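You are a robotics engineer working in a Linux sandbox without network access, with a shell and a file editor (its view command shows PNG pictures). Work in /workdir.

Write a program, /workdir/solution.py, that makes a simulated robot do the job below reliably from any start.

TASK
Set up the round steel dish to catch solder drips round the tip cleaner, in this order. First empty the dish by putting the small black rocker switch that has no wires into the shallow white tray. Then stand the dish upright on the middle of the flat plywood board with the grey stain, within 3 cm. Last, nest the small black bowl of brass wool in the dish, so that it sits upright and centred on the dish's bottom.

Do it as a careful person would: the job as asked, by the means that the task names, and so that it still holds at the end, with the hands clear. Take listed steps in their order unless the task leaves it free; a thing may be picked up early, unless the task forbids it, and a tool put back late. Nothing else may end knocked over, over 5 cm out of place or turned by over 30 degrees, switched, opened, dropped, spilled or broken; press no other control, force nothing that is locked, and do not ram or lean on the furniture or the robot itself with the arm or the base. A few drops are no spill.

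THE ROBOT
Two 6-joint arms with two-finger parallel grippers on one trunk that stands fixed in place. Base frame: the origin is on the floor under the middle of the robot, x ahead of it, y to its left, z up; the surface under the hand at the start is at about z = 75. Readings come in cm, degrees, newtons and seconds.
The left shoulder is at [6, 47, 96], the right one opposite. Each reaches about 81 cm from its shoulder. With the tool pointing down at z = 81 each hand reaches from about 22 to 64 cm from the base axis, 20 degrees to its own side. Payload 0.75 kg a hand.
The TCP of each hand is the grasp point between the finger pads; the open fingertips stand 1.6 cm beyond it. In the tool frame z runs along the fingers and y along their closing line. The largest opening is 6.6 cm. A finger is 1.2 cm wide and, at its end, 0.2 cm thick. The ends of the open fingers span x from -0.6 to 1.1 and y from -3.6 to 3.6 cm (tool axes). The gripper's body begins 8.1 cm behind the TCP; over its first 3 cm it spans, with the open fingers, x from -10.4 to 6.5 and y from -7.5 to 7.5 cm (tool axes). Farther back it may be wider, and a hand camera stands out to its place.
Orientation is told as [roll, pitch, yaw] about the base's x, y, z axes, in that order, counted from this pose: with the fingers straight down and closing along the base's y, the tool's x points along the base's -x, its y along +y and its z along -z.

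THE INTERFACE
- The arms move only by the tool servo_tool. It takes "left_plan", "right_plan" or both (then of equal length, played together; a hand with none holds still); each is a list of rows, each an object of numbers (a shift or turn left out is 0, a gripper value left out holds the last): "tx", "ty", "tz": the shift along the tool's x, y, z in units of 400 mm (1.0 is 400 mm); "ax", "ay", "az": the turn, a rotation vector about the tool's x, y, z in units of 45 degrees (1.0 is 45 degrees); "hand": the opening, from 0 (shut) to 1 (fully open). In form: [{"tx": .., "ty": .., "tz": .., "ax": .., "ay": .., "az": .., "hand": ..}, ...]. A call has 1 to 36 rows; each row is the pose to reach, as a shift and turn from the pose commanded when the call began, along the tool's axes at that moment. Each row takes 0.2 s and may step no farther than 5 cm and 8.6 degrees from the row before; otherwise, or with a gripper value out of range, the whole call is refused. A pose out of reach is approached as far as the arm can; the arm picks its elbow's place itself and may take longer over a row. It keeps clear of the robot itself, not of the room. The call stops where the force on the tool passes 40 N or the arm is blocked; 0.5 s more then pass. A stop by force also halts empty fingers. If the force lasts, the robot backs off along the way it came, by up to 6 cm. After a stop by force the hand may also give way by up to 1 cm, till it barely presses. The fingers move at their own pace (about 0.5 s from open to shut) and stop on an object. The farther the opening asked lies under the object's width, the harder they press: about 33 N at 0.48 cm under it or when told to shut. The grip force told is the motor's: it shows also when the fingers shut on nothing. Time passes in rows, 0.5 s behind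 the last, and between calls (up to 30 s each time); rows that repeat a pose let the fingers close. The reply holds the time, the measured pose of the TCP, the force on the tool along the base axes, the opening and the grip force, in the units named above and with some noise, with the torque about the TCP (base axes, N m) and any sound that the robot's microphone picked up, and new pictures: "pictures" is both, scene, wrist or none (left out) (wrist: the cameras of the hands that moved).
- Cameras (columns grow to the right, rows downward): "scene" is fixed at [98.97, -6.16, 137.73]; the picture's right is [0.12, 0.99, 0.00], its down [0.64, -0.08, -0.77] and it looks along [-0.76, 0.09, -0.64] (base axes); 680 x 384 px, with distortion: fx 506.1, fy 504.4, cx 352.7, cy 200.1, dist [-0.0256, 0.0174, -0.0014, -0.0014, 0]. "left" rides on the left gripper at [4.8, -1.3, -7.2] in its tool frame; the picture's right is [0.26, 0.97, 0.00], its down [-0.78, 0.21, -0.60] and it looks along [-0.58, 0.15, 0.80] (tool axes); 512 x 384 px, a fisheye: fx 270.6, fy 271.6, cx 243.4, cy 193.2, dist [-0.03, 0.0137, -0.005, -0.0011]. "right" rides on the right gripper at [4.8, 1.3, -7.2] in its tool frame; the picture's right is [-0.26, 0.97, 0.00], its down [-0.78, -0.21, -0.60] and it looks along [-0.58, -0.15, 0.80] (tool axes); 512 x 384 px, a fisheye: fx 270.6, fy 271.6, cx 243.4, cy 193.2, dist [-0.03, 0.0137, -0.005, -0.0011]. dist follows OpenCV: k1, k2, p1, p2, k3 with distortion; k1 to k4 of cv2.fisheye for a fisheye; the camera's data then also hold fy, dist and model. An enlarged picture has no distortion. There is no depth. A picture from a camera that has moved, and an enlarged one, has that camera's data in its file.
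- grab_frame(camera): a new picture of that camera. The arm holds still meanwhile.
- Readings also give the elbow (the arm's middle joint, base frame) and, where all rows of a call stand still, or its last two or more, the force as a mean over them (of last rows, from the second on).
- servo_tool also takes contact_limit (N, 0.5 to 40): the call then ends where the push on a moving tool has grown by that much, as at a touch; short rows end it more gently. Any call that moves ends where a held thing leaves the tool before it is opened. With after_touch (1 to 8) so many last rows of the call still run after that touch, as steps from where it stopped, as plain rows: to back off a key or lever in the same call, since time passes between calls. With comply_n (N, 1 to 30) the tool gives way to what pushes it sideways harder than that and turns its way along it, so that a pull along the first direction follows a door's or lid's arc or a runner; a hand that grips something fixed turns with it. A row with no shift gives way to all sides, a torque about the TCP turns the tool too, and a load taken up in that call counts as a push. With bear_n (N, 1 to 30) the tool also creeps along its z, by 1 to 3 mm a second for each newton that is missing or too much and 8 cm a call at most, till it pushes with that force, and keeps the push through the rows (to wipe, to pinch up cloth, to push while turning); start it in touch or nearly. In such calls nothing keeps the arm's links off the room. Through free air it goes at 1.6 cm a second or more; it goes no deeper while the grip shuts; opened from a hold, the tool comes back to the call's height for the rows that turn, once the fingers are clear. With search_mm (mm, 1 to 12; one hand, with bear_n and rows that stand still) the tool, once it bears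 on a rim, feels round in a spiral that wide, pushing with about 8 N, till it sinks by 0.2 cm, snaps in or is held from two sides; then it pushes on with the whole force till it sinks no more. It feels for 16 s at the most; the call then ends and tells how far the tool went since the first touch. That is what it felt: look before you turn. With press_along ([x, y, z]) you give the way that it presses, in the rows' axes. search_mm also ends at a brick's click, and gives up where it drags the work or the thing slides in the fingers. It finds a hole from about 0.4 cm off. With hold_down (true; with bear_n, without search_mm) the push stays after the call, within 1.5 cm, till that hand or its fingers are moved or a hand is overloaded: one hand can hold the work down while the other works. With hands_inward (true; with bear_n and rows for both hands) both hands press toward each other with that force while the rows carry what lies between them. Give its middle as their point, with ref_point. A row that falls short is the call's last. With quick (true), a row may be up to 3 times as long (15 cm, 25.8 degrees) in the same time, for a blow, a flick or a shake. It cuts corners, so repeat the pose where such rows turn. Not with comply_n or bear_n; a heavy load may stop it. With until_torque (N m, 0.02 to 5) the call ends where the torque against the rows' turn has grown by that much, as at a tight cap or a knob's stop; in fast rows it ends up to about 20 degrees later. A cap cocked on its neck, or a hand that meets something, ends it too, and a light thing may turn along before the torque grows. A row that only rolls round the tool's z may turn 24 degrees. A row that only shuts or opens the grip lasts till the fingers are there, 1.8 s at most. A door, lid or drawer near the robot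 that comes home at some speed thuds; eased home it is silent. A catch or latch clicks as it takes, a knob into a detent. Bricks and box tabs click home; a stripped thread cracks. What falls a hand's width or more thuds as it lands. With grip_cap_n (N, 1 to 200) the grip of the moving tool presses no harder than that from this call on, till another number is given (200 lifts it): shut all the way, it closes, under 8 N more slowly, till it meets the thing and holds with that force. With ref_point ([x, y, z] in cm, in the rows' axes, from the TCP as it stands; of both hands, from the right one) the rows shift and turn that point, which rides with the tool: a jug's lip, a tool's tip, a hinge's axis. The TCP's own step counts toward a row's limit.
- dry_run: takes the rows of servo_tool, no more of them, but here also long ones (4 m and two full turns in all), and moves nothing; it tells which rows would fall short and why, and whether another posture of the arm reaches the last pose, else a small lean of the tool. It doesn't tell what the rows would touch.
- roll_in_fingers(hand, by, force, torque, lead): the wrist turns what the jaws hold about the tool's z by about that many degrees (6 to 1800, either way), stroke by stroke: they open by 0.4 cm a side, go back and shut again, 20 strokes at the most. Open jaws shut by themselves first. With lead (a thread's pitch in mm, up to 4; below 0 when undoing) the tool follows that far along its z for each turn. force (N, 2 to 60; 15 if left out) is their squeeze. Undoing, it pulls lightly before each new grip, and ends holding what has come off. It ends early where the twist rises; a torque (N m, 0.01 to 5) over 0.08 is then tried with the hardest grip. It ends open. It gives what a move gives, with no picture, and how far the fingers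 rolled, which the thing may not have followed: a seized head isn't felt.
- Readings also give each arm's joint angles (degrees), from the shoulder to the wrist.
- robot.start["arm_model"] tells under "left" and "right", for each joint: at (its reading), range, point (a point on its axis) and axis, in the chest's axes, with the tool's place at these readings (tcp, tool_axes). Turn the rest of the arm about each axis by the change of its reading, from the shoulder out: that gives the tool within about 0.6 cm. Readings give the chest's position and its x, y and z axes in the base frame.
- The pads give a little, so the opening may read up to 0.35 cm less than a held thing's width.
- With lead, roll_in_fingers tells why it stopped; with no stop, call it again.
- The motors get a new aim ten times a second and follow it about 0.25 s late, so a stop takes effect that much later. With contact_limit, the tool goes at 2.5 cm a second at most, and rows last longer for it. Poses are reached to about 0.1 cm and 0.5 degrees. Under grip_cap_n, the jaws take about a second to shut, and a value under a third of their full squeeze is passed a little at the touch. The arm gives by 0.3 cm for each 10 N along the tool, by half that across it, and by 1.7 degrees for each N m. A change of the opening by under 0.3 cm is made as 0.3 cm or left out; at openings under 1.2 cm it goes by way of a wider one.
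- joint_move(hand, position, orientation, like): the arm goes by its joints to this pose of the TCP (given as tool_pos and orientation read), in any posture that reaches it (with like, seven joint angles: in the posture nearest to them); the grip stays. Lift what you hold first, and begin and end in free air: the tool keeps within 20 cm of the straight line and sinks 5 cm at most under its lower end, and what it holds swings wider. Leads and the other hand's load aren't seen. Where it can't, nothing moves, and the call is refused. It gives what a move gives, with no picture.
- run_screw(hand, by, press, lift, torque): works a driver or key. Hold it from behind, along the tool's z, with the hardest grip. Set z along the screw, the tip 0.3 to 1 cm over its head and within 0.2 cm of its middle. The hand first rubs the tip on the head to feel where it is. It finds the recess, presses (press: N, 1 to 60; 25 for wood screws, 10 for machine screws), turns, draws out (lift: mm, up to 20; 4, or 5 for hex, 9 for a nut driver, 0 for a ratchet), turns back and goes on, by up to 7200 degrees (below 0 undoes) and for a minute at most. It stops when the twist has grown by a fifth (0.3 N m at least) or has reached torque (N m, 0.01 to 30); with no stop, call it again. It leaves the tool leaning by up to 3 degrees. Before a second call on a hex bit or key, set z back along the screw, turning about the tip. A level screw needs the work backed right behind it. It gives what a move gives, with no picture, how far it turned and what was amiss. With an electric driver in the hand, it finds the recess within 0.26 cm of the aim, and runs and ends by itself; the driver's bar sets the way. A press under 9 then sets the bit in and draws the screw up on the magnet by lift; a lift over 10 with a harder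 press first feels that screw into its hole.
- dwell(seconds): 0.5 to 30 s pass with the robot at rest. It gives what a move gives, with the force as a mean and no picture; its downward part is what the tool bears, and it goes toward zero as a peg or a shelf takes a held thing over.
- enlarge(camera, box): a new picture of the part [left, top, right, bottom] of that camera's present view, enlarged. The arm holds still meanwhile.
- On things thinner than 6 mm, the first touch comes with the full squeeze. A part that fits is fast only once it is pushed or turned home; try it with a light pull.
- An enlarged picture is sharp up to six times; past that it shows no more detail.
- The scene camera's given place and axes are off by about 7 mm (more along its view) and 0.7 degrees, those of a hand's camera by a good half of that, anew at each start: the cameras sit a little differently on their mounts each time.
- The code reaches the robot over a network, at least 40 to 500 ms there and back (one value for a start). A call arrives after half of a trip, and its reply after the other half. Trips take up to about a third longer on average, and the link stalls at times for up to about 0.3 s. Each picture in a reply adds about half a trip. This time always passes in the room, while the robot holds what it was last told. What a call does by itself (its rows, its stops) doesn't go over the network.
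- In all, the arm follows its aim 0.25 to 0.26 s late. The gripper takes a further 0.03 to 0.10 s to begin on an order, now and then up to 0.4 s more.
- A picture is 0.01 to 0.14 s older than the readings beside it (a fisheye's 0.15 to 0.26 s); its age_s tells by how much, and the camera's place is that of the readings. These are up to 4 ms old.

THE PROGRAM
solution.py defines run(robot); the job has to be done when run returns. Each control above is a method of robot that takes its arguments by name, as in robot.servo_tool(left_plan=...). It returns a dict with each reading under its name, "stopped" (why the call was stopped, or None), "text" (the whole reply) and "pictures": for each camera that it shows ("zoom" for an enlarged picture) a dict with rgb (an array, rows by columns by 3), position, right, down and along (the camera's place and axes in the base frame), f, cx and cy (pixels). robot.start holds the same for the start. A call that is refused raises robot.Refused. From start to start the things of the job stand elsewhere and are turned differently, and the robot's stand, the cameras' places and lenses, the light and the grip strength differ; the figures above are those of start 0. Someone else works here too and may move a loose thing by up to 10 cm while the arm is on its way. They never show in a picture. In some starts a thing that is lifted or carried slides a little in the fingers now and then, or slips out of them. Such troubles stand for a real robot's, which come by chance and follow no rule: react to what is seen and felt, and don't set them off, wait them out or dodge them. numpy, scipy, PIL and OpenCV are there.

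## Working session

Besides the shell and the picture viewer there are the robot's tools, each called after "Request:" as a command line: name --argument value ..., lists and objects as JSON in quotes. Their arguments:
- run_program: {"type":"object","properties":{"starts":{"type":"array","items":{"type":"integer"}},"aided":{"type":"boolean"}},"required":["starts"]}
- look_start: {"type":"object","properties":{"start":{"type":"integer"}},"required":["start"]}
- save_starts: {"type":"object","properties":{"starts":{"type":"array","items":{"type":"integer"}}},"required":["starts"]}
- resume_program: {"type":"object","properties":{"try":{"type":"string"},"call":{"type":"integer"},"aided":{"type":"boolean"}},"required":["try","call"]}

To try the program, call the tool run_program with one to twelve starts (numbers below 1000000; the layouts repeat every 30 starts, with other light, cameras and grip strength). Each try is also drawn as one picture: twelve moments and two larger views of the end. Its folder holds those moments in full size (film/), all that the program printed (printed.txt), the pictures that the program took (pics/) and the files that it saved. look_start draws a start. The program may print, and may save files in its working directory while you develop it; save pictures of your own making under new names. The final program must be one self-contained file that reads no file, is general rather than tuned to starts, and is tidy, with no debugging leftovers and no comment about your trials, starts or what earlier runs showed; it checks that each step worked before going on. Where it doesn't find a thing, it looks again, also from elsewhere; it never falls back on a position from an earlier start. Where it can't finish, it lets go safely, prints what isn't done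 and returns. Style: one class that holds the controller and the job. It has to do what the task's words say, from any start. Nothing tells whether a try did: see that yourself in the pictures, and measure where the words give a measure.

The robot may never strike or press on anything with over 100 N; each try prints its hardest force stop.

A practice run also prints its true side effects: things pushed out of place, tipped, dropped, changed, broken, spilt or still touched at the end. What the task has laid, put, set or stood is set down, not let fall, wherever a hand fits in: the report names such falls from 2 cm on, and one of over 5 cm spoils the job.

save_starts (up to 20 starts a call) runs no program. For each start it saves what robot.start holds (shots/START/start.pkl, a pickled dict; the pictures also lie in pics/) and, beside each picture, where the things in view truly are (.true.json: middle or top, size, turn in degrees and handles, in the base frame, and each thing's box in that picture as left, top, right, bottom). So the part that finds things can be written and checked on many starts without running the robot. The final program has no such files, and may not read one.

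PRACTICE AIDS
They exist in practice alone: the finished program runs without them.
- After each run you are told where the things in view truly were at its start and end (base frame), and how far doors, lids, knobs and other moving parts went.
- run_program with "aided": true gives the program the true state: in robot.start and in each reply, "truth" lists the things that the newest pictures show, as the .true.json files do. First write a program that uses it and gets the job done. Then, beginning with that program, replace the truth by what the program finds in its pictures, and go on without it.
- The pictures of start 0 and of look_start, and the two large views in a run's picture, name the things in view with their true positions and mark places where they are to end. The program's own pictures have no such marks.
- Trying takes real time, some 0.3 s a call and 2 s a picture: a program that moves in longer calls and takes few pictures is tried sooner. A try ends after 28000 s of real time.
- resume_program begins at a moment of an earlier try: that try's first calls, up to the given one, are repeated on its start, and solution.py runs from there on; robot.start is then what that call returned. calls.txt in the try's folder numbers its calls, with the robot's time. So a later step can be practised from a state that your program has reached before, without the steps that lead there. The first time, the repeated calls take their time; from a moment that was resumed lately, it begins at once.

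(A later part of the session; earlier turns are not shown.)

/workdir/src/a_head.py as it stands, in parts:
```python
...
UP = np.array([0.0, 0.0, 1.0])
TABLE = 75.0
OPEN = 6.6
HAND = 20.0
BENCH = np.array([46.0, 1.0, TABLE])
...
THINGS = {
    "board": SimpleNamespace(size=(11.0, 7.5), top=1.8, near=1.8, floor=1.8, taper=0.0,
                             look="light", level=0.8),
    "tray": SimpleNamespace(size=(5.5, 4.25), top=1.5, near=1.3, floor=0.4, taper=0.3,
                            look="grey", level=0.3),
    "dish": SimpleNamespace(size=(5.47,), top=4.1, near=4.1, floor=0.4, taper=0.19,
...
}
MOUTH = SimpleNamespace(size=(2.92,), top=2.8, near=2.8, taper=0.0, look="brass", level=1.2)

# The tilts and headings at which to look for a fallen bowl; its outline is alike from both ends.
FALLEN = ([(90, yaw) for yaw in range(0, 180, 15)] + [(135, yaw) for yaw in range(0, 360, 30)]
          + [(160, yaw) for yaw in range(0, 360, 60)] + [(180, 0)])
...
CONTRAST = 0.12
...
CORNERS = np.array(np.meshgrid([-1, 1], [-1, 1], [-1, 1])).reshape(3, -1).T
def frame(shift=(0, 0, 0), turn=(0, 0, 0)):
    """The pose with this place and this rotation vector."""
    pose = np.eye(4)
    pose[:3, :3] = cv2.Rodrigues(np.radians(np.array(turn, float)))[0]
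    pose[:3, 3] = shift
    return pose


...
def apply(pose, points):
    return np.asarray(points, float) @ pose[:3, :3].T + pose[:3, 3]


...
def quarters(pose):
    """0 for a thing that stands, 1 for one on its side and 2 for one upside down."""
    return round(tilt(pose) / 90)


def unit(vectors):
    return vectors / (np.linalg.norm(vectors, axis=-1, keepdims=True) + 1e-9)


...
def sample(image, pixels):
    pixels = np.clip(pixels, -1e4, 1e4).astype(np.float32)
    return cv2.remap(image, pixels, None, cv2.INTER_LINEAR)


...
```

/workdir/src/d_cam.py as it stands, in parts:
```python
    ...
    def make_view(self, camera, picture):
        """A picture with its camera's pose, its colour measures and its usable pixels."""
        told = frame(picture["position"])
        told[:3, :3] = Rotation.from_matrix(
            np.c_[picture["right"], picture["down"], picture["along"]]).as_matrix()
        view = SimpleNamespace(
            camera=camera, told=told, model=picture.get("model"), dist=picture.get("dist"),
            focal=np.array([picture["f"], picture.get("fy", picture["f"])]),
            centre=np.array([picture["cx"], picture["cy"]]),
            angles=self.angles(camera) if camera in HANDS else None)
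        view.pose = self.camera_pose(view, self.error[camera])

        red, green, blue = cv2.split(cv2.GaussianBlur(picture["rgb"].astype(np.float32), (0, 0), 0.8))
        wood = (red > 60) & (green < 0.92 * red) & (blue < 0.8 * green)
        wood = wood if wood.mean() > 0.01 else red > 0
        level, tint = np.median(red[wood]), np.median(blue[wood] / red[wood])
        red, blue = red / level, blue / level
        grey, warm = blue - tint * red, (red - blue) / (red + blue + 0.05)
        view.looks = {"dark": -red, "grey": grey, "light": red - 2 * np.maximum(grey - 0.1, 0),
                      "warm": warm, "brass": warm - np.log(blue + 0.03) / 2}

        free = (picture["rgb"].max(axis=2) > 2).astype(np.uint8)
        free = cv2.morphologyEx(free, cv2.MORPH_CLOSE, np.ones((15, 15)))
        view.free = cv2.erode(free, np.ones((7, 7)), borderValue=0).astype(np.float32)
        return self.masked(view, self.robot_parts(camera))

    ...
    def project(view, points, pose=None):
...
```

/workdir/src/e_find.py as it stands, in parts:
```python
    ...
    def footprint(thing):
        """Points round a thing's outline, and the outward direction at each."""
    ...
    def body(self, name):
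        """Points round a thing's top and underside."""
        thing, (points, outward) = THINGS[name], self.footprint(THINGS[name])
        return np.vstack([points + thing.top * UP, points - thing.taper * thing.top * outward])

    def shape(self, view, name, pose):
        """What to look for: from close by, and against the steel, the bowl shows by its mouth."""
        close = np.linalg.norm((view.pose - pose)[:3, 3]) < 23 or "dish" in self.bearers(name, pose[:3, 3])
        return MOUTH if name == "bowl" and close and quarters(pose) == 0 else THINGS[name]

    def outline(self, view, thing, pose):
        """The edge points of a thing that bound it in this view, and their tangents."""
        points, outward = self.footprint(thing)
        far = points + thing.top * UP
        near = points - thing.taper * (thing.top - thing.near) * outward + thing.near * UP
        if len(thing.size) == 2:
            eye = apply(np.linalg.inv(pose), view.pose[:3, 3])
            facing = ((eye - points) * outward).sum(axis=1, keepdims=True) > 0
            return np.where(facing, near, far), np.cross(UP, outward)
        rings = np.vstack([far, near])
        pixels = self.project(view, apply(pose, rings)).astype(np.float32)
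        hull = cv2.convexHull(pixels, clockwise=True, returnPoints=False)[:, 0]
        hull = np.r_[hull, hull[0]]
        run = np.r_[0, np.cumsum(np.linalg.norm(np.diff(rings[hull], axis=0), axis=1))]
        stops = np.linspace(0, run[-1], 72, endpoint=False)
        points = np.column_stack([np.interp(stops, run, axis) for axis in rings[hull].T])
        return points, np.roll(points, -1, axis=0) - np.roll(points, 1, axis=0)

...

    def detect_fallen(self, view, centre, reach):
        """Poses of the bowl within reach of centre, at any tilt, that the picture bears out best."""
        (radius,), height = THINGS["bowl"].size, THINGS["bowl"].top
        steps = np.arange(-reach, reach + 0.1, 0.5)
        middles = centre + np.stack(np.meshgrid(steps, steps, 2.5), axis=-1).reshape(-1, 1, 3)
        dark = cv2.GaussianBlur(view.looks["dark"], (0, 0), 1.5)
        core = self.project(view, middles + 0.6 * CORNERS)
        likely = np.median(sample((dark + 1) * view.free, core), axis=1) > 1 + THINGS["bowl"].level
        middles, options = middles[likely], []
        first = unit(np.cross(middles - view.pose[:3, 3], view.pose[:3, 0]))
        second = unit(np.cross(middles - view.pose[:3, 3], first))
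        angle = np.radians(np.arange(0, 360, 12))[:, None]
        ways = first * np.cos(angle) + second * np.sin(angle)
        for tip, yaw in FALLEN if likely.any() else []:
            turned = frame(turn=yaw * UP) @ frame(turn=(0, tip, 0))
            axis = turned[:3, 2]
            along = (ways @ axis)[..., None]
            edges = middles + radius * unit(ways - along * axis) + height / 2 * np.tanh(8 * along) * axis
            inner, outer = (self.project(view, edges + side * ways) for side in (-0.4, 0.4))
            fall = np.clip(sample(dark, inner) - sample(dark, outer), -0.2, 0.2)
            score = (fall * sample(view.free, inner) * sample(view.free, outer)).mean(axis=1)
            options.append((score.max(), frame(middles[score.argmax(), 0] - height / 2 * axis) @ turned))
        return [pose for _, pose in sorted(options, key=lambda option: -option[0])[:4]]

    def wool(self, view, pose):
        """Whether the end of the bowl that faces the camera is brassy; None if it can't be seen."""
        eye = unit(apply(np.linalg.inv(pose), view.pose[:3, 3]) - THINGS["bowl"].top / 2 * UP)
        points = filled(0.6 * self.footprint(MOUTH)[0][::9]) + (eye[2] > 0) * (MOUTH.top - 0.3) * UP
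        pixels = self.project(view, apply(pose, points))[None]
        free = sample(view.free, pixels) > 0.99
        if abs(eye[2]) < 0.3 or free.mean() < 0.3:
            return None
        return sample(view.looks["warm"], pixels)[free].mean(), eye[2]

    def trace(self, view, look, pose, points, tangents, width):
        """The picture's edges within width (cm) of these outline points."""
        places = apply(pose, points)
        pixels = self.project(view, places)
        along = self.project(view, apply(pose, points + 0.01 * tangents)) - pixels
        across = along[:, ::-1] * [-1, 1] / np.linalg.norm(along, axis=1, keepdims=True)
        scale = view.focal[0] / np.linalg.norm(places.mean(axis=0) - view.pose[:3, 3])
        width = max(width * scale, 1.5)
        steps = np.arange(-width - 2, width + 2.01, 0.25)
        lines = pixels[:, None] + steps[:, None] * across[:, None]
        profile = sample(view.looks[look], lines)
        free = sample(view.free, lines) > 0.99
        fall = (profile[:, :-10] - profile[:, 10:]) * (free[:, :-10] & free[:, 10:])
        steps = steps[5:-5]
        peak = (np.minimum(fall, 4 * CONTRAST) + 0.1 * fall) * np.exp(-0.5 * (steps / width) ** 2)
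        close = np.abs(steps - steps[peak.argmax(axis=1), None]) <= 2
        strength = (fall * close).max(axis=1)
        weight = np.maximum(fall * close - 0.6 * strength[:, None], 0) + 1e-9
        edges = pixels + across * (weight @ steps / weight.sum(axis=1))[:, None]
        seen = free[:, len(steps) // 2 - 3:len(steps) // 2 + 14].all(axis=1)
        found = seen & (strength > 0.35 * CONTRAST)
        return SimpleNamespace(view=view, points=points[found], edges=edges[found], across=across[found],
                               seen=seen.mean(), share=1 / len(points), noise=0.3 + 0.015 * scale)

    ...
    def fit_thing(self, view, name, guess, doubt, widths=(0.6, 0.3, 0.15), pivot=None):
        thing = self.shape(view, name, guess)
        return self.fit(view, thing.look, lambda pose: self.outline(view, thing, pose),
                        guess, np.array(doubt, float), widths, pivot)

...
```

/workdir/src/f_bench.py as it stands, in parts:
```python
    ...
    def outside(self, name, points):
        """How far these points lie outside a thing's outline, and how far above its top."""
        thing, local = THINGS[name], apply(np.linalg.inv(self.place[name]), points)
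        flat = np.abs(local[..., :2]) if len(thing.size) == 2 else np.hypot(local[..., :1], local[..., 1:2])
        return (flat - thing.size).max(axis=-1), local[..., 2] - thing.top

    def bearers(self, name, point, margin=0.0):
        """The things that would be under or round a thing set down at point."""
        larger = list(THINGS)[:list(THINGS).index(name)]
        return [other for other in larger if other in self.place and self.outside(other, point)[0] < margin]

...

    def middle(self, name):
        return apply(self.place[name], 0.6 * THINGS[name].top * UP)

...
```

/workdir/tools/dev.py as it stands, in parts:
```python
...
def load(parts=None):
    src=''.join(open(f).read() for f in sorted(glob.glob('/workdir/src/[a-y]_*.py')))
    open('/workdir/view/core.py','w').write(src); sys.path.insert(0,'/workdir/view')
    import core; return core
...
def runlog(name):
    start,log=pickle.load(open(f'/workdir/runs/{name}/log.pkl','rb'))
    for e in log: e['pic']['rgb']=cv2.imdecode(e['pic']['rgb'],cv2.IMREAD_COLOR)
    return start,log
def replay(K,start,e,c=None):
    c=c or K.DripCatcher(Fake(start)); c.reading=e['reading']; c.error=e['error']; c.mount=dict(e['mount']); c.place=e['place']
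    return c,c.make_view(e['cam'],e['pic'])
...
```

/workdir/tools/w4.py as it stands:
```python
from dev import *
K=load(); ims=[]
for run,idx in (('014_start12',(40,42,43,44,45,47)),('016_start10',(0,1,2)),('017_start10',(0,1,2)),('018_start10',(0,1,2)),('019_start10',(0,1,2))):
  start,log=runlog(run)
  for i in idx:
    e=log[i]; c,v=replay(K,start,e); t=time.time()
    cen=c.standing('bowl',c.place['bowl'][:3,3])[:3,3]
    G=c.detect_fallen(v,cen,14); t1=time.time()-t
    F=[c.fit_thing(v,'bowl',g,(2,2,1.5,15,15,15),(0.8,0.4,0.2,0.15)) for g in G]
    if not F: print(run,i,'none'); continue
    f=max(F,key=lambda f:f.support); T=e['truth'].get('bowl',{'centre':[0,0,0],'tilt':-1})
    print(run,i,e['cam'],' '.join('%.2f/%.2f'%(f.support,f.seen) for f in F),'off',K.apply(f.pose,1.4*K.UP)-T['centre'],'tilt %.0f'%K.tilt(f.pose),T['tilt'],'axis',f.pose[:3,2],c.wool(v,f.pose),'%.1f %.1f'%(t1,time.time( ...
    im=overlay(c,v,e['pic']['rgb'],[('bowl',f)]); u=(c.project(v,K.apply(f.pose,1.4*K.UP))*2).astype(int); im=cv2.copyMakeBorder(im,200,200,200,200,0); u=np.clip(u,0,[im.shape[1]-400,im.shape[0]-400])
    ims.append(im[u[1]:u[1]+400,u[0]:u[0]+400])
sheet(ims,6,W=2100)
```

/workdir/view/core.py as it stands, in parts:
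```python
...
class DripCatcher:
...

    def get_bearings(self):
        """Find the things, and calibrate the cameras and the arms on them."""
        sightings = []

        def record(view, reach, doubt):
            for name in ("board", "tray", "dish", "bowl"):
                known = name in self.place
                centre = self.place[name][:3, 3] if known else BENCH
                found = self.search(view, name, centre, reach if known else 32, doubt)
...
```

View /workdir/view/a.png

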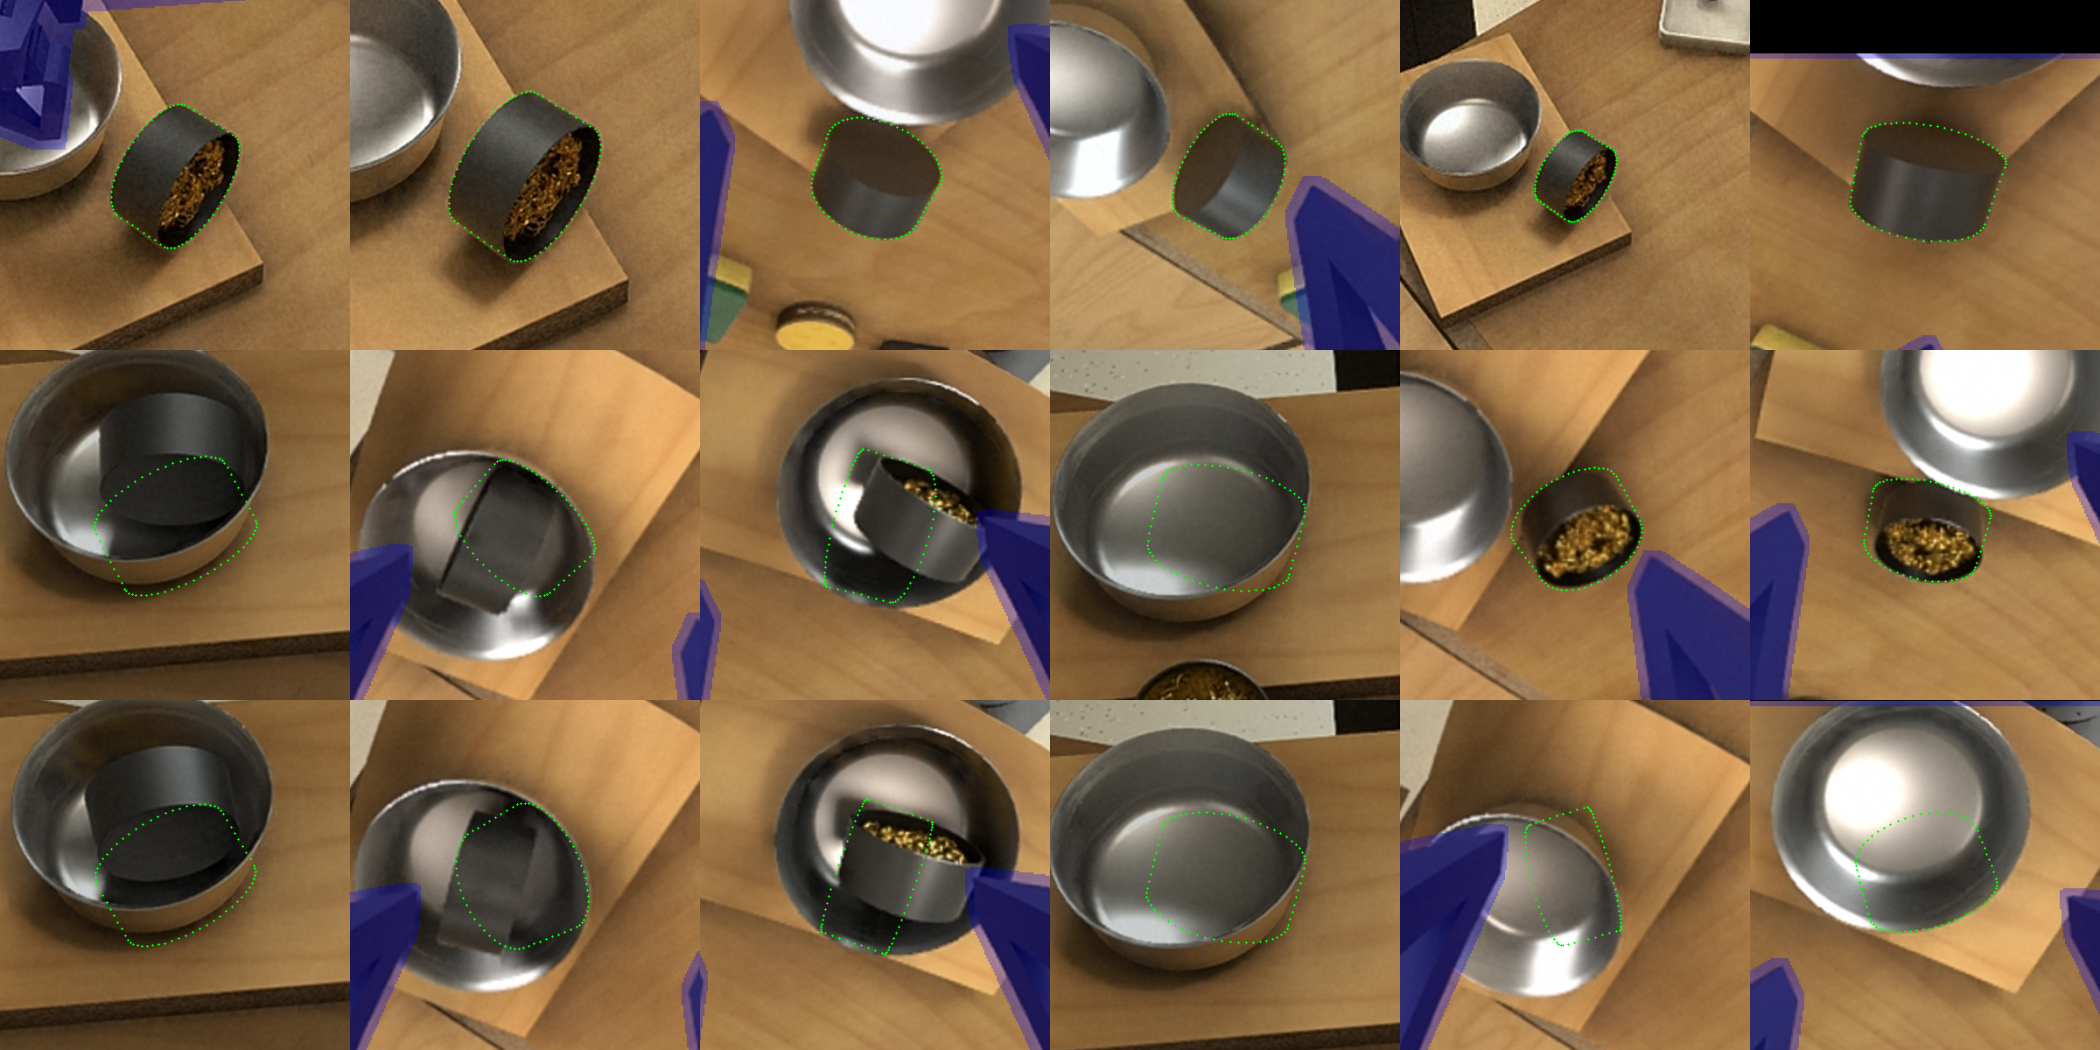

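```bash
cd /workdir && python3 - <<'E'
s=open('src/e_find.py').read()
a=s.index("    def detect_fallen"); b=s.index("    def wool")
s=s[:a]+'''    def wire(self, eyes):
        """The bowl's edges and their tangents, and which show from these places in its frame."""
        thing, (ring, outward) = THINGS["bowl"], self.footprint(THINGS["bowl"])
        ring, outward, top = ring[::2], outward[::2], thing.top * UP
        facing = ((eyes - ring) * outward).sum(axis=-1) > 0
        grazing = facing != np.roll(facing, 1, axis=-1)
        between = (ring + np.roll(ring, 1, axis=0)) / 2
        points = [ring, ring + top] + [between + share * top for share in (0.2, 0.4, 0.6, 0.8)]
        tangents = [np.cross(UP, outward)] * 2 + [UP + 0 * ring] * 4
        shown = [facing | (eyes[..., 2] < 0), facing | (eyes[..., 2] > thing.top)] + [grazing] * 4
        return np.vstack(points), np.vstack(tangents), np.concatenate(shown, axis=-1)

    def detect_fallen(self, view, centre, reach):
        """The poses of the bowl within reach of centre, at any tilt, that the picture bears out best."""
        (radius,), height = THINGS["bowl"].size, THINGS["bowl"].top
        steps = np.arange(-reach, reach + 0.1, 0.4)
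        spots = centre + np.stack(np.meshgrid(steps, steps, 0), axis=-1).reshape(-1, 3)
        spots[:, 2] = self.floor("bowl", spots)
        core = self.project(view, spots[:, None] + 2.2 * UP + 0.6 * CORNERS)
        dark = sample((view.looks["dark"] + 1) * view.free, core) > 1 + THINGS["bowl"].level
        spots, options = spots[dark.sum(axis=1) > 3], []
        down, right = np.gradient(cv2.GaussianBlur(view.looks["detail"], (0, 0), 1.3))
        slope = right + 1j * down
        slope = slope ** 2 / (np.abs(slope) ** 2 + (0.1 * CONTRAST) ** 2) * view.free
        slope = np.dstack([slope.real, slope.imag]).astype(np.float32)
        for tip, yaw in FALLEN if len(spots) else []:
            pose = self.resting("bowl", frame(turn=yaw * UP) @ frame(turn=(0, tip, 0)))
            points, tangents, shown = self.wire(apply(np.linalg.inv(pose), view.pose[:3, 3] - spots[:, None]))
            spot, edge = np.nonzero(shown)
            pixels, ahead = (self.project(view, apply(pose, line)[edge] + spots[spot])
                             for line in (points, points + 0.01 * tangents))
            along = unit(ahead - pixels) @ [1, 1j]
            x, y = np.clip(np.rint(pixels).astype(int), 0, np.subtract(slope.shape[1::-1], 1)).T
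            score = -np.bincount(spot, ((slope[y, x] @ [1, 1j]) * along.conj() ** 2).real) / shown.sum(axis=1)
            options.append((score.max(), frame(spots[score.argmax()]) @ pose))
        return sorted(options, key=lambda option: -option[0])[:4]

'''+s[b:]
s=s.replace('''        return MOUTH if name == "bowl" and close and quarters(pose) == 0 else THINGS[name]
''','''        if name == "bowl" and quarters(pose):
            return WIRE
        return MOUTH if name == "bowl" and close else THINGS[name]
''')
s=s.replace('''        points, outward = self.footprint(thing)
        far = points + thing.top * UP
        near = points - thing.taper * (thing.top - thing.near) * outward + thing.near * UP
        if len(thing.size) == 2:
            eye = apply(np.linalg.inv(pose), view.pose[:3, 3])
''','''        eye = apply(np.linalg.inv(pose), view.pose[:3, 3])
        if thing is WIRE:
            points, tangents, shown = self.wire(eye)
            return points[shown], tangents[shown]
        points, outward = self.footprint(thing)
        far = points + thing.top * UP
        near = points - thing.taper * (thing.top - thing.near) * outward + thing.near * UP
        if len(thing.size) == 2:
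''')
s=s.replace('''        steps = steps[5:-5]
''','''        steps, fall = steps[5:-5], np.abs(fall) if look == "detail" else fall
''')
open('src/e_find.py','w').write(s)

s=open('src/d_cam.py').read()
s=s.replace('''        view.looks = {''','''        shade = np.log(red + blue + 0.2)
        view.looks = {''').replace('''np.log(blue + 0.03) / 2}''','''np.log(blue + 0.03) / 2,
                      "detail": shade - cv2.GaussianBlur(shade, (0, 0), 4)}''')
open('src/d_cam.py','w').write(s)

s=open('src/a_head.py').read()
s=s.replace('''level=1.2)
''','''level=1.2)
WIRE = SimpleNamespace(look="detail")
''').replace("range(0, 180, 15)]","range(0, 180, 10)]")
open('src/a_head.py','w').write(s)

s=open('src/f_bench.py').read()
a=s.index("    def bearers"); b=s.index("    def middle")
s=s[:a]+'''    def larger(self, name):
        return [other for other in list(THINGS)[:list(THINGS).index(name)] if other in self.place]

    def bearers(self, name, point, margin=0.0):
        """The things that would be under or round a thing set down at point."""
        return [other for other in self.larger(name) if self.outside(other, point)[0] < margin]

    def floor(self, name, points):
        """The heights at which a thing set down at these points would stand."""
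        floors = [np.where(self.outside(other, points)[0] < 0, self.place[other][2, 3] + THINGS[other].floor, 0)
                  for other in self.larger(name)]
        return np.max(floors, axis=0, initial=TABLE)

    def standing(self, name, point):
        """The pose of a thing set down upright at point."""
        return frame([point[0], point[1], self.floor(name, point)])

    def resting(self, name, turned):
        """The pose of a thing that is turned so, with its middle over the origin and its lowest point level with it."""
        points = apply(turned, self.body(name))
        return frame(-np.r_[points.mean(axis=0)[:2], points[:, 2].min()]) @ turned

'''+s[b:]
open('src/f_bench.py','w').write(s)
s=open('tools/w4.py').read()
s=s.replace("F=[c.fit_thing(v,'bowl',g,(2,2,1.5,15,15,15),(0.8,0.4,0.2,0.15)) for g in G]","F=[c.fit_thing(v,'bowl',g,(1,1,.6,8,8,8),(0.4,0.2,0.15)) for _,g in G]")
s=s.replace("' '.join('%.2f/%.2f'%(f.support,f.seen) for f in F)","' '.join('%.2f:%.2f/%.2f'%(g[0],f.support,f.seen) for f,g in zip(F,G))").replace("c.wool(v,f.pose),","np.array(c.wool(v,f.pose) or [0,0]),")
open('tools/w4.py','w').write(s)
E
cd tools; python3 w4.py
```

```text
014_start12 40 scene 0.68:0.90/1.00 0.56:0.47/1.00 0.51:0.70/1.00 0.50:0.47/1.00 off [ 0.31  0.08 -0.05] tilt 87 88 axis [0.98 0.21 0.05] [0.61 0.39] 0.4 0.5
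014_start12 42 scene 0.60:0.89/1.00 0.49:0.87/1.00 0.46:0.49/1.00 0.45:0.67/1.00 off [ 0.32  0.08 -0.03] tilt 87 88 axis [0.98 0.2  0.06] [0.62 0.4 ] 0.7 0.8
014_start12 43 right 0.68:0.82/1.00 0.62:0.42/1.00 0.61:0.57/1.00 0.59:0.49/1.00 off [0.26 0.02 0.12] tilt 87 88 axis [0.98 0.19 0.05] [ 0.29 -0.57] 0.5 0.6
014_start12 44 left 0.71:0.90/1.00 0.58:0.90/1.00 0.56:0.51/1.00 0.55:0.51/1.00 off [0.29 0.19 0.29] tilt 88 88 axis [0.98 0.21 0.03] [ 0.3  -0.45] 0.4 0.5
014_start12 45 scene 0.67:0.84/1.00 0.61:0.67/1.00 0.59:0.55/1.00 0.57:0.50/1.00 off [ 0.23  0.13 -0.13] tilt 88 88 axis [0.98 0.21 0.04] [0.6  0.38] 0.6 0.7
014_start12 47 right 0.51:0.87/1.00 0.47:0.49/1.00 0.41:0.32/1.00 0.40:0.44/1.00 off [0.29 0.1  0.17] tilt 87 88 axis [0.98 0.2  0.04] [ 0.36 -0.34] 0.2 0.3
016_start10 0 scene 0.58:0.46/1.00 0.58:0.37/1.00 0.57:0.56/1.00 0.57:0.74/1.00 off [0.82 0.31 0.53] tilt 92 88 axis [ 0.97  0.25 -0.04] [0.07 0.51] 0.6 0.7
016_start10 1 left 0.60:0.45/0.98 0.53:0.47/0.98 0.51:0.51/0.98 0.51:0.78/1.00 off [0.42 0.43 0.29] tilt 92 88 axis [ 0.96  0.26 -0.03] [0 0] 0.5 0.6
016_start10 2 right 0.63:0.65/1.00 0.61:0.71/1.00 0.58:0.85/0.79 0.56:0.47/1.00 off [0.43 0.23 0.2 ] tilt 91 88 axis [ 0.97  0.25 -0.01] [0 0] 0.4 0.5
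017_start10 0 scene 0.67:0.84/1.00 0.65:0.56/1.00 0.61:0.67/1.00 0.59:0.61/1.00 off [0.76 0.35 0.59] tilt 156 21 axis [-0.38 -0.17 -0.91] [ 0.58 -1.  ] 0.5 0.6
017_start10 1 left 0.65:0.87/1.00 0.64:0.60/1.00 0.63:0.57/1.00 0.60:0.80/1.00 off [ 0.61  0.16 -0.37] tilt 160 21 axis [-0.32 -0.11 -0.94] [ 0.57 -0.66] 0.5 0.5
017_start10 2 right 0.69:0.65/1.00 0.60:0.66/1.00 0.59:0.61/1.00 0.58:0.56/1.00 off [ 0.57  0.26 -0.19] tilt 158 21 axis [-0.35 -0.11 -0.93] [ 0.55 -0.59] 0.4 0.5
018_start10 0 scene 0.68:0.85/1.00 0.54:0.46/1.00 0.53:0.38/1.00 0.52:0.82/1.00 off [0.77 0.26 0.37] tilt 92 88 axis [ 0.9   0.43 -0.04] [0.07 0.51] 0.6 0.6
018_start10 1 left 0.61:0.73/0.96 0.61:0.57/0.96 0.53:0.59/0.92 0.53:0.60/0.97 off [-0.5   1.16  0.11] tilt 161 88 axis [ 0.1  -0.32 -0.94] [ 0.07 -0.99] 0.4 0.5
018_start10 2 right 0.58:0.55/1.00 0.47:0.48/1.00 0.47:0.48/0.92 0.47:0.57/0.94 off [1.65 0.47 0.63] tilt 142 88 axis [ 0.29  0.54 -0.79] [ 0.1  -0.97] 0.4 0.5
019_start10 0 scene 0.51:0.73/1.00 0.46:0.42/1.00 0.38:0.39/1.00 0.38:0.39/1.00 off [-21.28 -13.18   1.62] tilt 90 0 axis [-0.1  1.  -0. ] [0 0] 0.6 0.6
019_start10 1 left 0.34:0.35/0.89 0.29:0.36/1.00 0.28:0.31/0.92 0.27:0.43/0.49 off [-19.03 -31.21   1.8 ] tilt 86 0 axis [-0.96  0.27  0.08] [0 0] 0.3 0.4
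019_start10 2 right 0.29:0.36/0.97 0.28:0.47/1.00 0.25:0.47/0.67 0.24:0.23/1.00 off [-14.3  -32.57   3.9 ] tilt 90 0 axis [ 0.55  0.83 -0.  ] [0 0] 0.3 0.4
```

View /workdir/view/a.png

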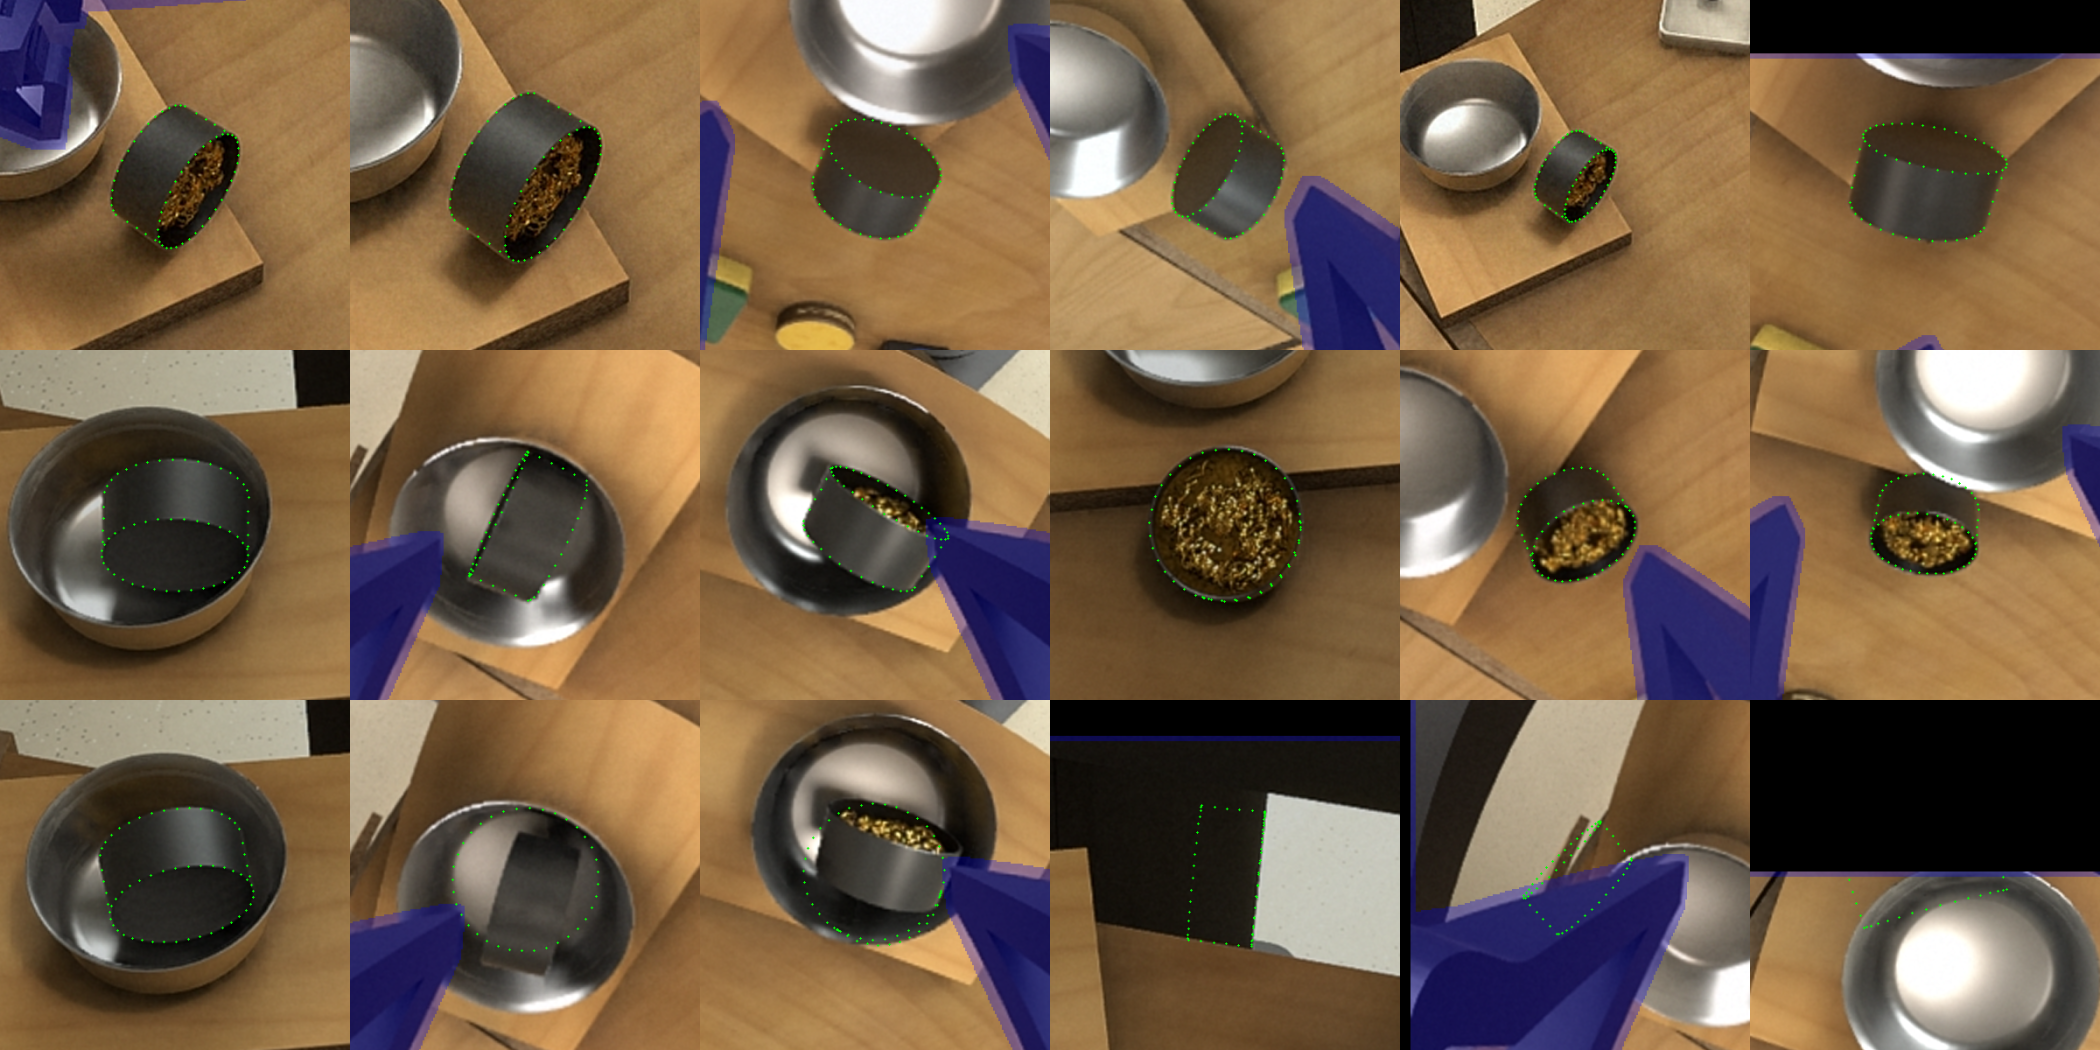

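```bash
cd /workdir && python3 - <<'E'
s=open('src/e_find.py').read()
a=s.index("    def detect_fallen"); b=s.index("    def wool")
s=s[:a]+'''    def detect_fallen(self, view, centre, reach):
        """The poses of the bowl within reach of centre, at any tilt, that the picture bears out best."""
        steps = np.arange(-reach, reach + 0.1, 0.35)
        spots = centre + np.stack(np.meshgrid(steps, steps, 0), axis=-1).reshape(-1, 3)
        spots[:, 2] = self.floor("bowl", spots)
        dark = (cv2.GaussianBlur(view.looks["dark"], (0, 0), 2) > -0.7).astype(np.float32)
        core = self.project(view, spots[:, None] + 2.2 * UP + 0.6 * CORNERS)
        spots = spots[(sample(dark * view.free, core).mean(axis=1) > 0.7) & (spots[:, 0] > TABLE_EDGE)]
        down, right = np.gradient(cv2.GaussianBlur(view.looks["detail"], (0, 0), 1.3))
        slope = right + 1j * down
        slope = slope ** 2 / (np.abs(slope) ** 2 + (0.1 * CONTRAST) ** 2) * view.free
        options, inside = [], 0.8 * self.body("bowl")[::6] + 0.3 * UP
        for tip, yaw in FALLEN if len(spots) else []:
            pose = self.resting("bowl", frame(turn=yaw * UP) @ frame(turn=(0, tip, 0)))
            points, tangents, shown = self.wire(apply(np.linalg.inv(pose), view.pose[:3, 3] - spots[:, None]))
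            spot, edge = np.nonzero(shown)
            pixels, ahead = (self.project(view, apply(pose, line)[edge] + spots[spot])
                             for line in (points, points + 0.01 * tangents))
            along = (ahead - pixels) @ [1, 1j]
            x, y = np.clip(np.rint(pixels).astype(int), 0, np.subtract(slope.shape[::-1], 1)).T
            score = np.bincount(spot, -(slope[y, x] * along.conj() ** 2).real / np.abs(along))
            score /= np.bincount(spot, np.abs(along))
            score *= sample(dark, self.project(view, apply(pose, inside) + spots[:, None])).mean(axis=1) ** 2
            options.append((score.max(), frame(spots[score.argmax()]) @ pose))
        return sorted(options, key=lambda option: -option[0])[:6]

'''+s[b:]
open('src/e_find.py','w').write(s)
s=open('src/a_head.py').read()
s=s.replace("TABLE = 75.0\n","TABLE = 75.0\nTABLE_EDGE = 24.0\n")
open('src/a_head.py','w').write(s)
E
cd tools; python3 w4.py | cut -c1-220
```

```text
014_start12 40 scene 0.63:0.93/1.00 0.54:0.53/1.00 0.52:0.49/1.00 0.51:0.68/1.00 0.50:0.72/1.00 0.47:0.87/1.00 off [ 0.28  0.11 -0.09] tilt 87 88 axis [0.98 0.2  0.05] [0.61 0.39] 0.3 0.5
014_start12 42 scene 0.60:0.90/1.00 0.55:0.89/1.00 0.50:0.66/1.00 0.47:0.44/1.00 0.43:0.90/1.00 0.39:0.48/1.00 off [ 0.33  0.08 -0.01] tilt 87 88 axis [0.98 0.2  0.06] [0.62 0.4 ] 0.5 0.6
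014_start12 43 right 0.67:0.80/1.00 0.67:0.44/1.00 0.65:0.65/1.00 0.63:0.57/1.00 0.60:0.57/1.00 0.59:0.43/1.00 off [0.28 0.03 0.09] tilt 87 88 axis [0.98 0.19 0.05] [ 0.29 -0.57] 0.4 0.6
014_start12 44 left 0.70:0.90/1.00 0.59:0.70/1.00 0.57:0.89/1.00 0.55:0.46/1.00 0.53:0.45/1.00 0.50:0.53/1.00 off [0.29 0.19 0.28] tilt 88 88 axis [0.98 0.2  0.03] [ 0.3  -0.45] 0.4 0.6
014_start12 45 scene 0.62:0.84/1.00 0.56:0.87/1.00 0.56:0.58/1.00 0.53:0.52/1.00 0.50:0.40/1.00 0.50:0.51/1.00 off [0.31 0.05 0.02] tilt 88 88 axis [0.98 0.22 0.04] [0.6  0.37] 0.6 0.7
014_start12 47 right 0.46:0.92/1.00 0.45:0.42/1.00 0.39:0.48/1.00 0.39:0.42/1.00 0.39:0.49/1.00 0.37:0.29/1.00 off [0.28 0.09 0.18] tilt 87 88 axis [0.98 0.2  0.04] [ 0.36 -0.34] 0.2 0.4
016_start10 0 scene 0.65:0.79/1.00 0.58:0.50/1.00 0.57:0.79/1.00 0.56:0.51/1.00 0.54:0.49/1.00 0.51:0.51/1.00 off [0.71 0.22 0.35] tilt 92 88 axis [ 0.97  0.26 -0.04] [0.07 0.51] 0.5 0.6
016_start10 1 left 0.54:0.75/1.00 0.52:0.65/1.00 0.46:0.47/1.00 0.46:0.50/1.00 0.42:0.42/1.00 0.42:0.49/1.00 off [0.43 0.36 0.27] tilt 92 88 axis [ 0.96  0.26 -0.03] [0 0] 0.5 0.7
016_start10 2 right 0.59:0.81/0.79 0.48:0.85/0.79 0.42:0.48/0.90 0.41:0.57/0.89 0.39:0.52/0.82 0.38:0.56/0.86 off [0.43 0.23 0.21] tilt 91 88 axis [ 0.97  0.25 -0.01] [0 0] 0.3 0.5
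017_start10 0 scene 0.56:0.85/1.00 0.54:0.77/1.00 0.53:0.55/1.00 0.51:0.84/1.00 0.47:0.88/1.00 0.45:0.78/1.00 off [0.78 0.35 0.91] tilt 150 21 axis [-0.45 -0.22 -0.87] [ 0.58 -1.  ] 0.5 0.6
017_start10 1 left 0.64:0.65/1.00 0.57:0.60/1.00 0.57:0.52/1.00 0.56:0.85/1.00 0.56:0.87/1.00 0.52:0.66/1.00 off [ 0.63  0.15 -0.41] tilt 161 21 axis [-0.31 -0.11 -0.94] [ 0.57 -0.66] 0.6 0.8
017_start10 2 right 0.67:0.62/1.00 0.60:0.68/1.00 0.59:0.62/1.00 0.53:0.51/1.00 0.51:0.69/1.00 0.50:0.60/1.00 off [ 0.59  0.26 -0.21] tilt 158 21 axis [-0.35 -0.11 -0.93] [ 0.55 -0.59] 0.4 0.6
018_start10 0 scene 0.66:0.80/1.00 0.53:0.79/1.00 0.47:0.51/1.00 0.46:0.49/1.00 0.45:0.52/1.00 0.44:0.45/1.00 off [0.75 0.26 0.35] tilt 92 88 axis [ 0.9   0.43 -0.04] [0.07 0.51] 0.5 0.6
018_start10 1 left 0.59:0.88/1.00 0.50:0.51/1.00 0.46:0.55/1.00 0.46:0.55/1.00 0.45:0.45/1.00 0.45:0.49/1.00 off [0.48 0.16 0.05] tilt 93 88 axis [ 0.91  0.41 -0.06] [0 0] 0.5 0.6
018_start10 2 right 0.49:0.87/0.90 0.45:0.75/0.90 0.43:0.52/0.91 0.42:0.42/0.93 0.41:0.56/0.89 0.37:0.56/0.85 off [ 0.59  0.29 -0.12] tilt 92 88 axis [ 0.9   0.43 -0.04] [ 0.44 -0.32] 0.4 0.5
019_start10 0 scene 0.41:0.71/1.00 0.30:0.35/1.00 0.29:0.32/1.00 0.29:0.48/1.00 0.29:0.45/1.00 0.28:0.45/1.00 off [-21.24 -13.17   1.65] tilt 90 0 axis [-0.1   0.99 -0.  ] [0 0] 0.3 0.5
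019_start10 1 left 0.29:0.33/0.55 0.22:0.42/0.65 0.20:0.36/0.73 0.20:0.39/0.59 0.20:0.36/0.77 0.19:0.33/0.80 off [-17.91 -26.65   3.2 ] tilt 94 0 axis [-0.98  0.21 -0.06] [0 0] 0.3 0.4
019_start10 2 right 0.13:0.53/1.00 0.08:0.31/1.00 0.08:0.33/1.00 0.08:0.28/1.00 0.08:0.28/1.00 0.07:0.28/1.00 off [-11.03 -24.95   3.29] tilt 93 0 axis [ 0.31  0.95 -0.05] [ 0.07 -0.33] 0.1 0.3
```

```bash
cd /workdir && sed -i 's|        return sample(view.looks\["warm"\], pixels)\[free\].mean(), eye\[2\]|        return sample(view.looks["warm"], pixels)[free].mean(), eye[2], np.median(np.abs(sample(view.looks["detail"], pixels)[free])), np.percentile(sample(view.looks["warm"], pixels)[free],75)|' src/e_find.py && cd tools && cat > w5.py <<'E'
from dev import *
import os
K=load(); R=[]
for run in sorted(os.listdir('/workdir/runs')):
  if run[:3] not in ('013','014'): continue
  start,log=runlog(run)
  for i,e in enumerate(log):
    T=e['truth'].get('bowl')
    if not T or T['tilt']>3 or 'bowl' not in e['place'] or (e['tag']=='get_bearings' and i>0) or i%2: continue
    c,v=replay(K,start,e)
    g=K.frame(np.r_[T['centre'][:2],T['centre'][2]-1.4])
    f=c.fit_thing(v,'bowl',g,(1,1,.5,1,1,1),(1,.6,.3,.15))
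    if f.support<.62 or f.seen<.28: continue
    w=c.wool(v,f.pose)
    if w: R.append((w[0],w[1],w[2],w[3],np.linalg.norm((v.pose-f.pose)[:3,3]),f.support,f.seen,int(run.split('start')[1]),i))
R=np.array(R); print(len(R))
for k in (0,2,3): print(R[np.argsort(R[:,k])[:8]])
E
python3 w5.py; sed -i 's/or \[0,0\]/or [0]/' w4.py; python3 w4.py | awk '{print $1,$2,$3}  {sub(/.*axis/,""); print}' | paste - -
```

```text
187
[[  0.4    0.35   0.22   0.44  43.39   1.     1.    12.    20.  ]
 [  0.4    0.6    0.26   0.5  117.32   0.92   1.    13.    50.  ]
 [  0.41   0.73   0.2    0.47  88.79   0.89   1.    15.    42.  ]
 [  0.41   0.31   0.15   0.49  23.36   1.     0.76  12.    26.  ]
 [  0.42   0.43   0.15   0.45  36.32   1.     0.56  19.    42.  ]
 [  0.42   0.4    0.19   0.47  33.03   0.97   0.51  19.    24.  ]
 [  0.43   0.69   0.17   0.5   88.37   0.9    1.    17.    42.  ]
 [  0.43   0.34   0.17   0.48  47.29   1.     1.     7.    20.  ]]
[[  0.5    0.91   0.11   0.57 116.8    0.67   1.     2.    32.  ]
 [  0.5    0.91   0.11   0.57 116.76   0.68   1.     2.    30.  ]
 [  0.6    0.94   0.12   0.66  16.73   0.99   1.    14.    42.  ]
 [  0.56   0.82   0.13   0.62  16.3    0.99   1.     7.    42.  ]
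 [  0.58   0.91   0.13   0.66  20.21   0.96   1.     2.    36.  ]
 [  0.44   0.48   0.13   0.53  29.83   1.     0.61  17.    24.  ]
 [  0.48   0.88   0.13   0.56 119.61   0.93   1.     2.    44.  ]
 [  0.53   0.92   0.13   0.61  81.08   0.93   1.     7.    30.  ]]
[[  0.4    0.35   0.22   0.44  43.39   1.     1.    12.    20.  ]
 [  0.42   0.43   0.15   0.45  36.32   1.     0.56  19.    42.  ]
 [  0.41   0.73   0.2    0.47  88.79   0.89   1.    15.    42.  ]
 [  0.42   0.4    0.19   0.47  33.03   0.97   0.51  19.    24.  ]
 [  0.43   0.34   0.17   0.48  47.29   1.     1.     7.    20.  ]
 [  0.41   0.31   0.15   0.49  23.36   1.     0.76  12.    26.  ]
 [  0.43   0.69   0.17   0.5   88.37   0.9    1.    17.    42.  ]
 [  0.4    0.6    0.26   0.5  117.32   0.92   1.    13.    50.  ]]
014_start12 40 scene	 [0.98 0.2  0.05] [0.61 0.39 0.15 0.67] 0.3 0.5
014_start12 42 scene	 [0.98 0.2  0.06] [0.62 0.4  0.16 0.67] 0.4 0.6
014_start12 43 right	 [0.98 0.19 0.05] [ 0.29 -0.57  0.01  0.3 ] 0.4 0.5
014_start12 44 left	 [0.98 0.2  0.03] [ 0.3  -0.45  0.01  0.32] 0.4 0.5
014_start12 45 scene	 [0.98 0.22 0.04] [0.6  0.37 0.16 0.67] 0.5 0.6
014_start12 47 right	 [0.98 0.2  0.04] [ 0.36 -0.34  0.01  0.4 ] 0.2 0.3
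016_start10 0 scene	 [ 0.97  0.26 -0.04] [0.07 0.51 0.01 0.07] 0.5 0.6
016_start10 1 left	 [ 0.96  0.26 -0.03] [0] 0.5 0.7
016_start10 2 right	 [ 0.97  0.25 -0.01] [0] 0.4 0.5
017_start10 0 scene	 [-0.45 -0.22 -0.87] [ 0.58 -1.    0.16  0.67] 0.5 0.7
017_start10 1 left	 [-0.31 -0.11 -0.94] [ 0.57 -0.66  0.16  0.62] 0.6 0.7
017_start10 2 right	 [-0.35 -0.11 -0.93] [ 0.55 -0.59  0.21  0.59] 0.4 0.5
018_start10 0 scene	 [ 0.9   0.43 -0.04] [0.07 0.51 0.01 0.07] 0.5 0.7
018_start10 1 left	 [ 0.91  0.41 -0.06] [0] 0.5 0.6
018_start10 2 right	 [ 0.9   0.43 -0.04] [ 0.44 -0.32  0.32  0.52] 0.4 0.5
019_start10 0 scene	 [-0.1   0.99 -0.  ] [0] 0.3 0.4
019_start10 1 left	 [-0.98  0.21 -0.06] [0] 0.3 0.4
019_start10 2 right	 [ 0.31  0.95 -0.05] [ 0.07 -0.33  0.    0.07] 0.2 0.3
```

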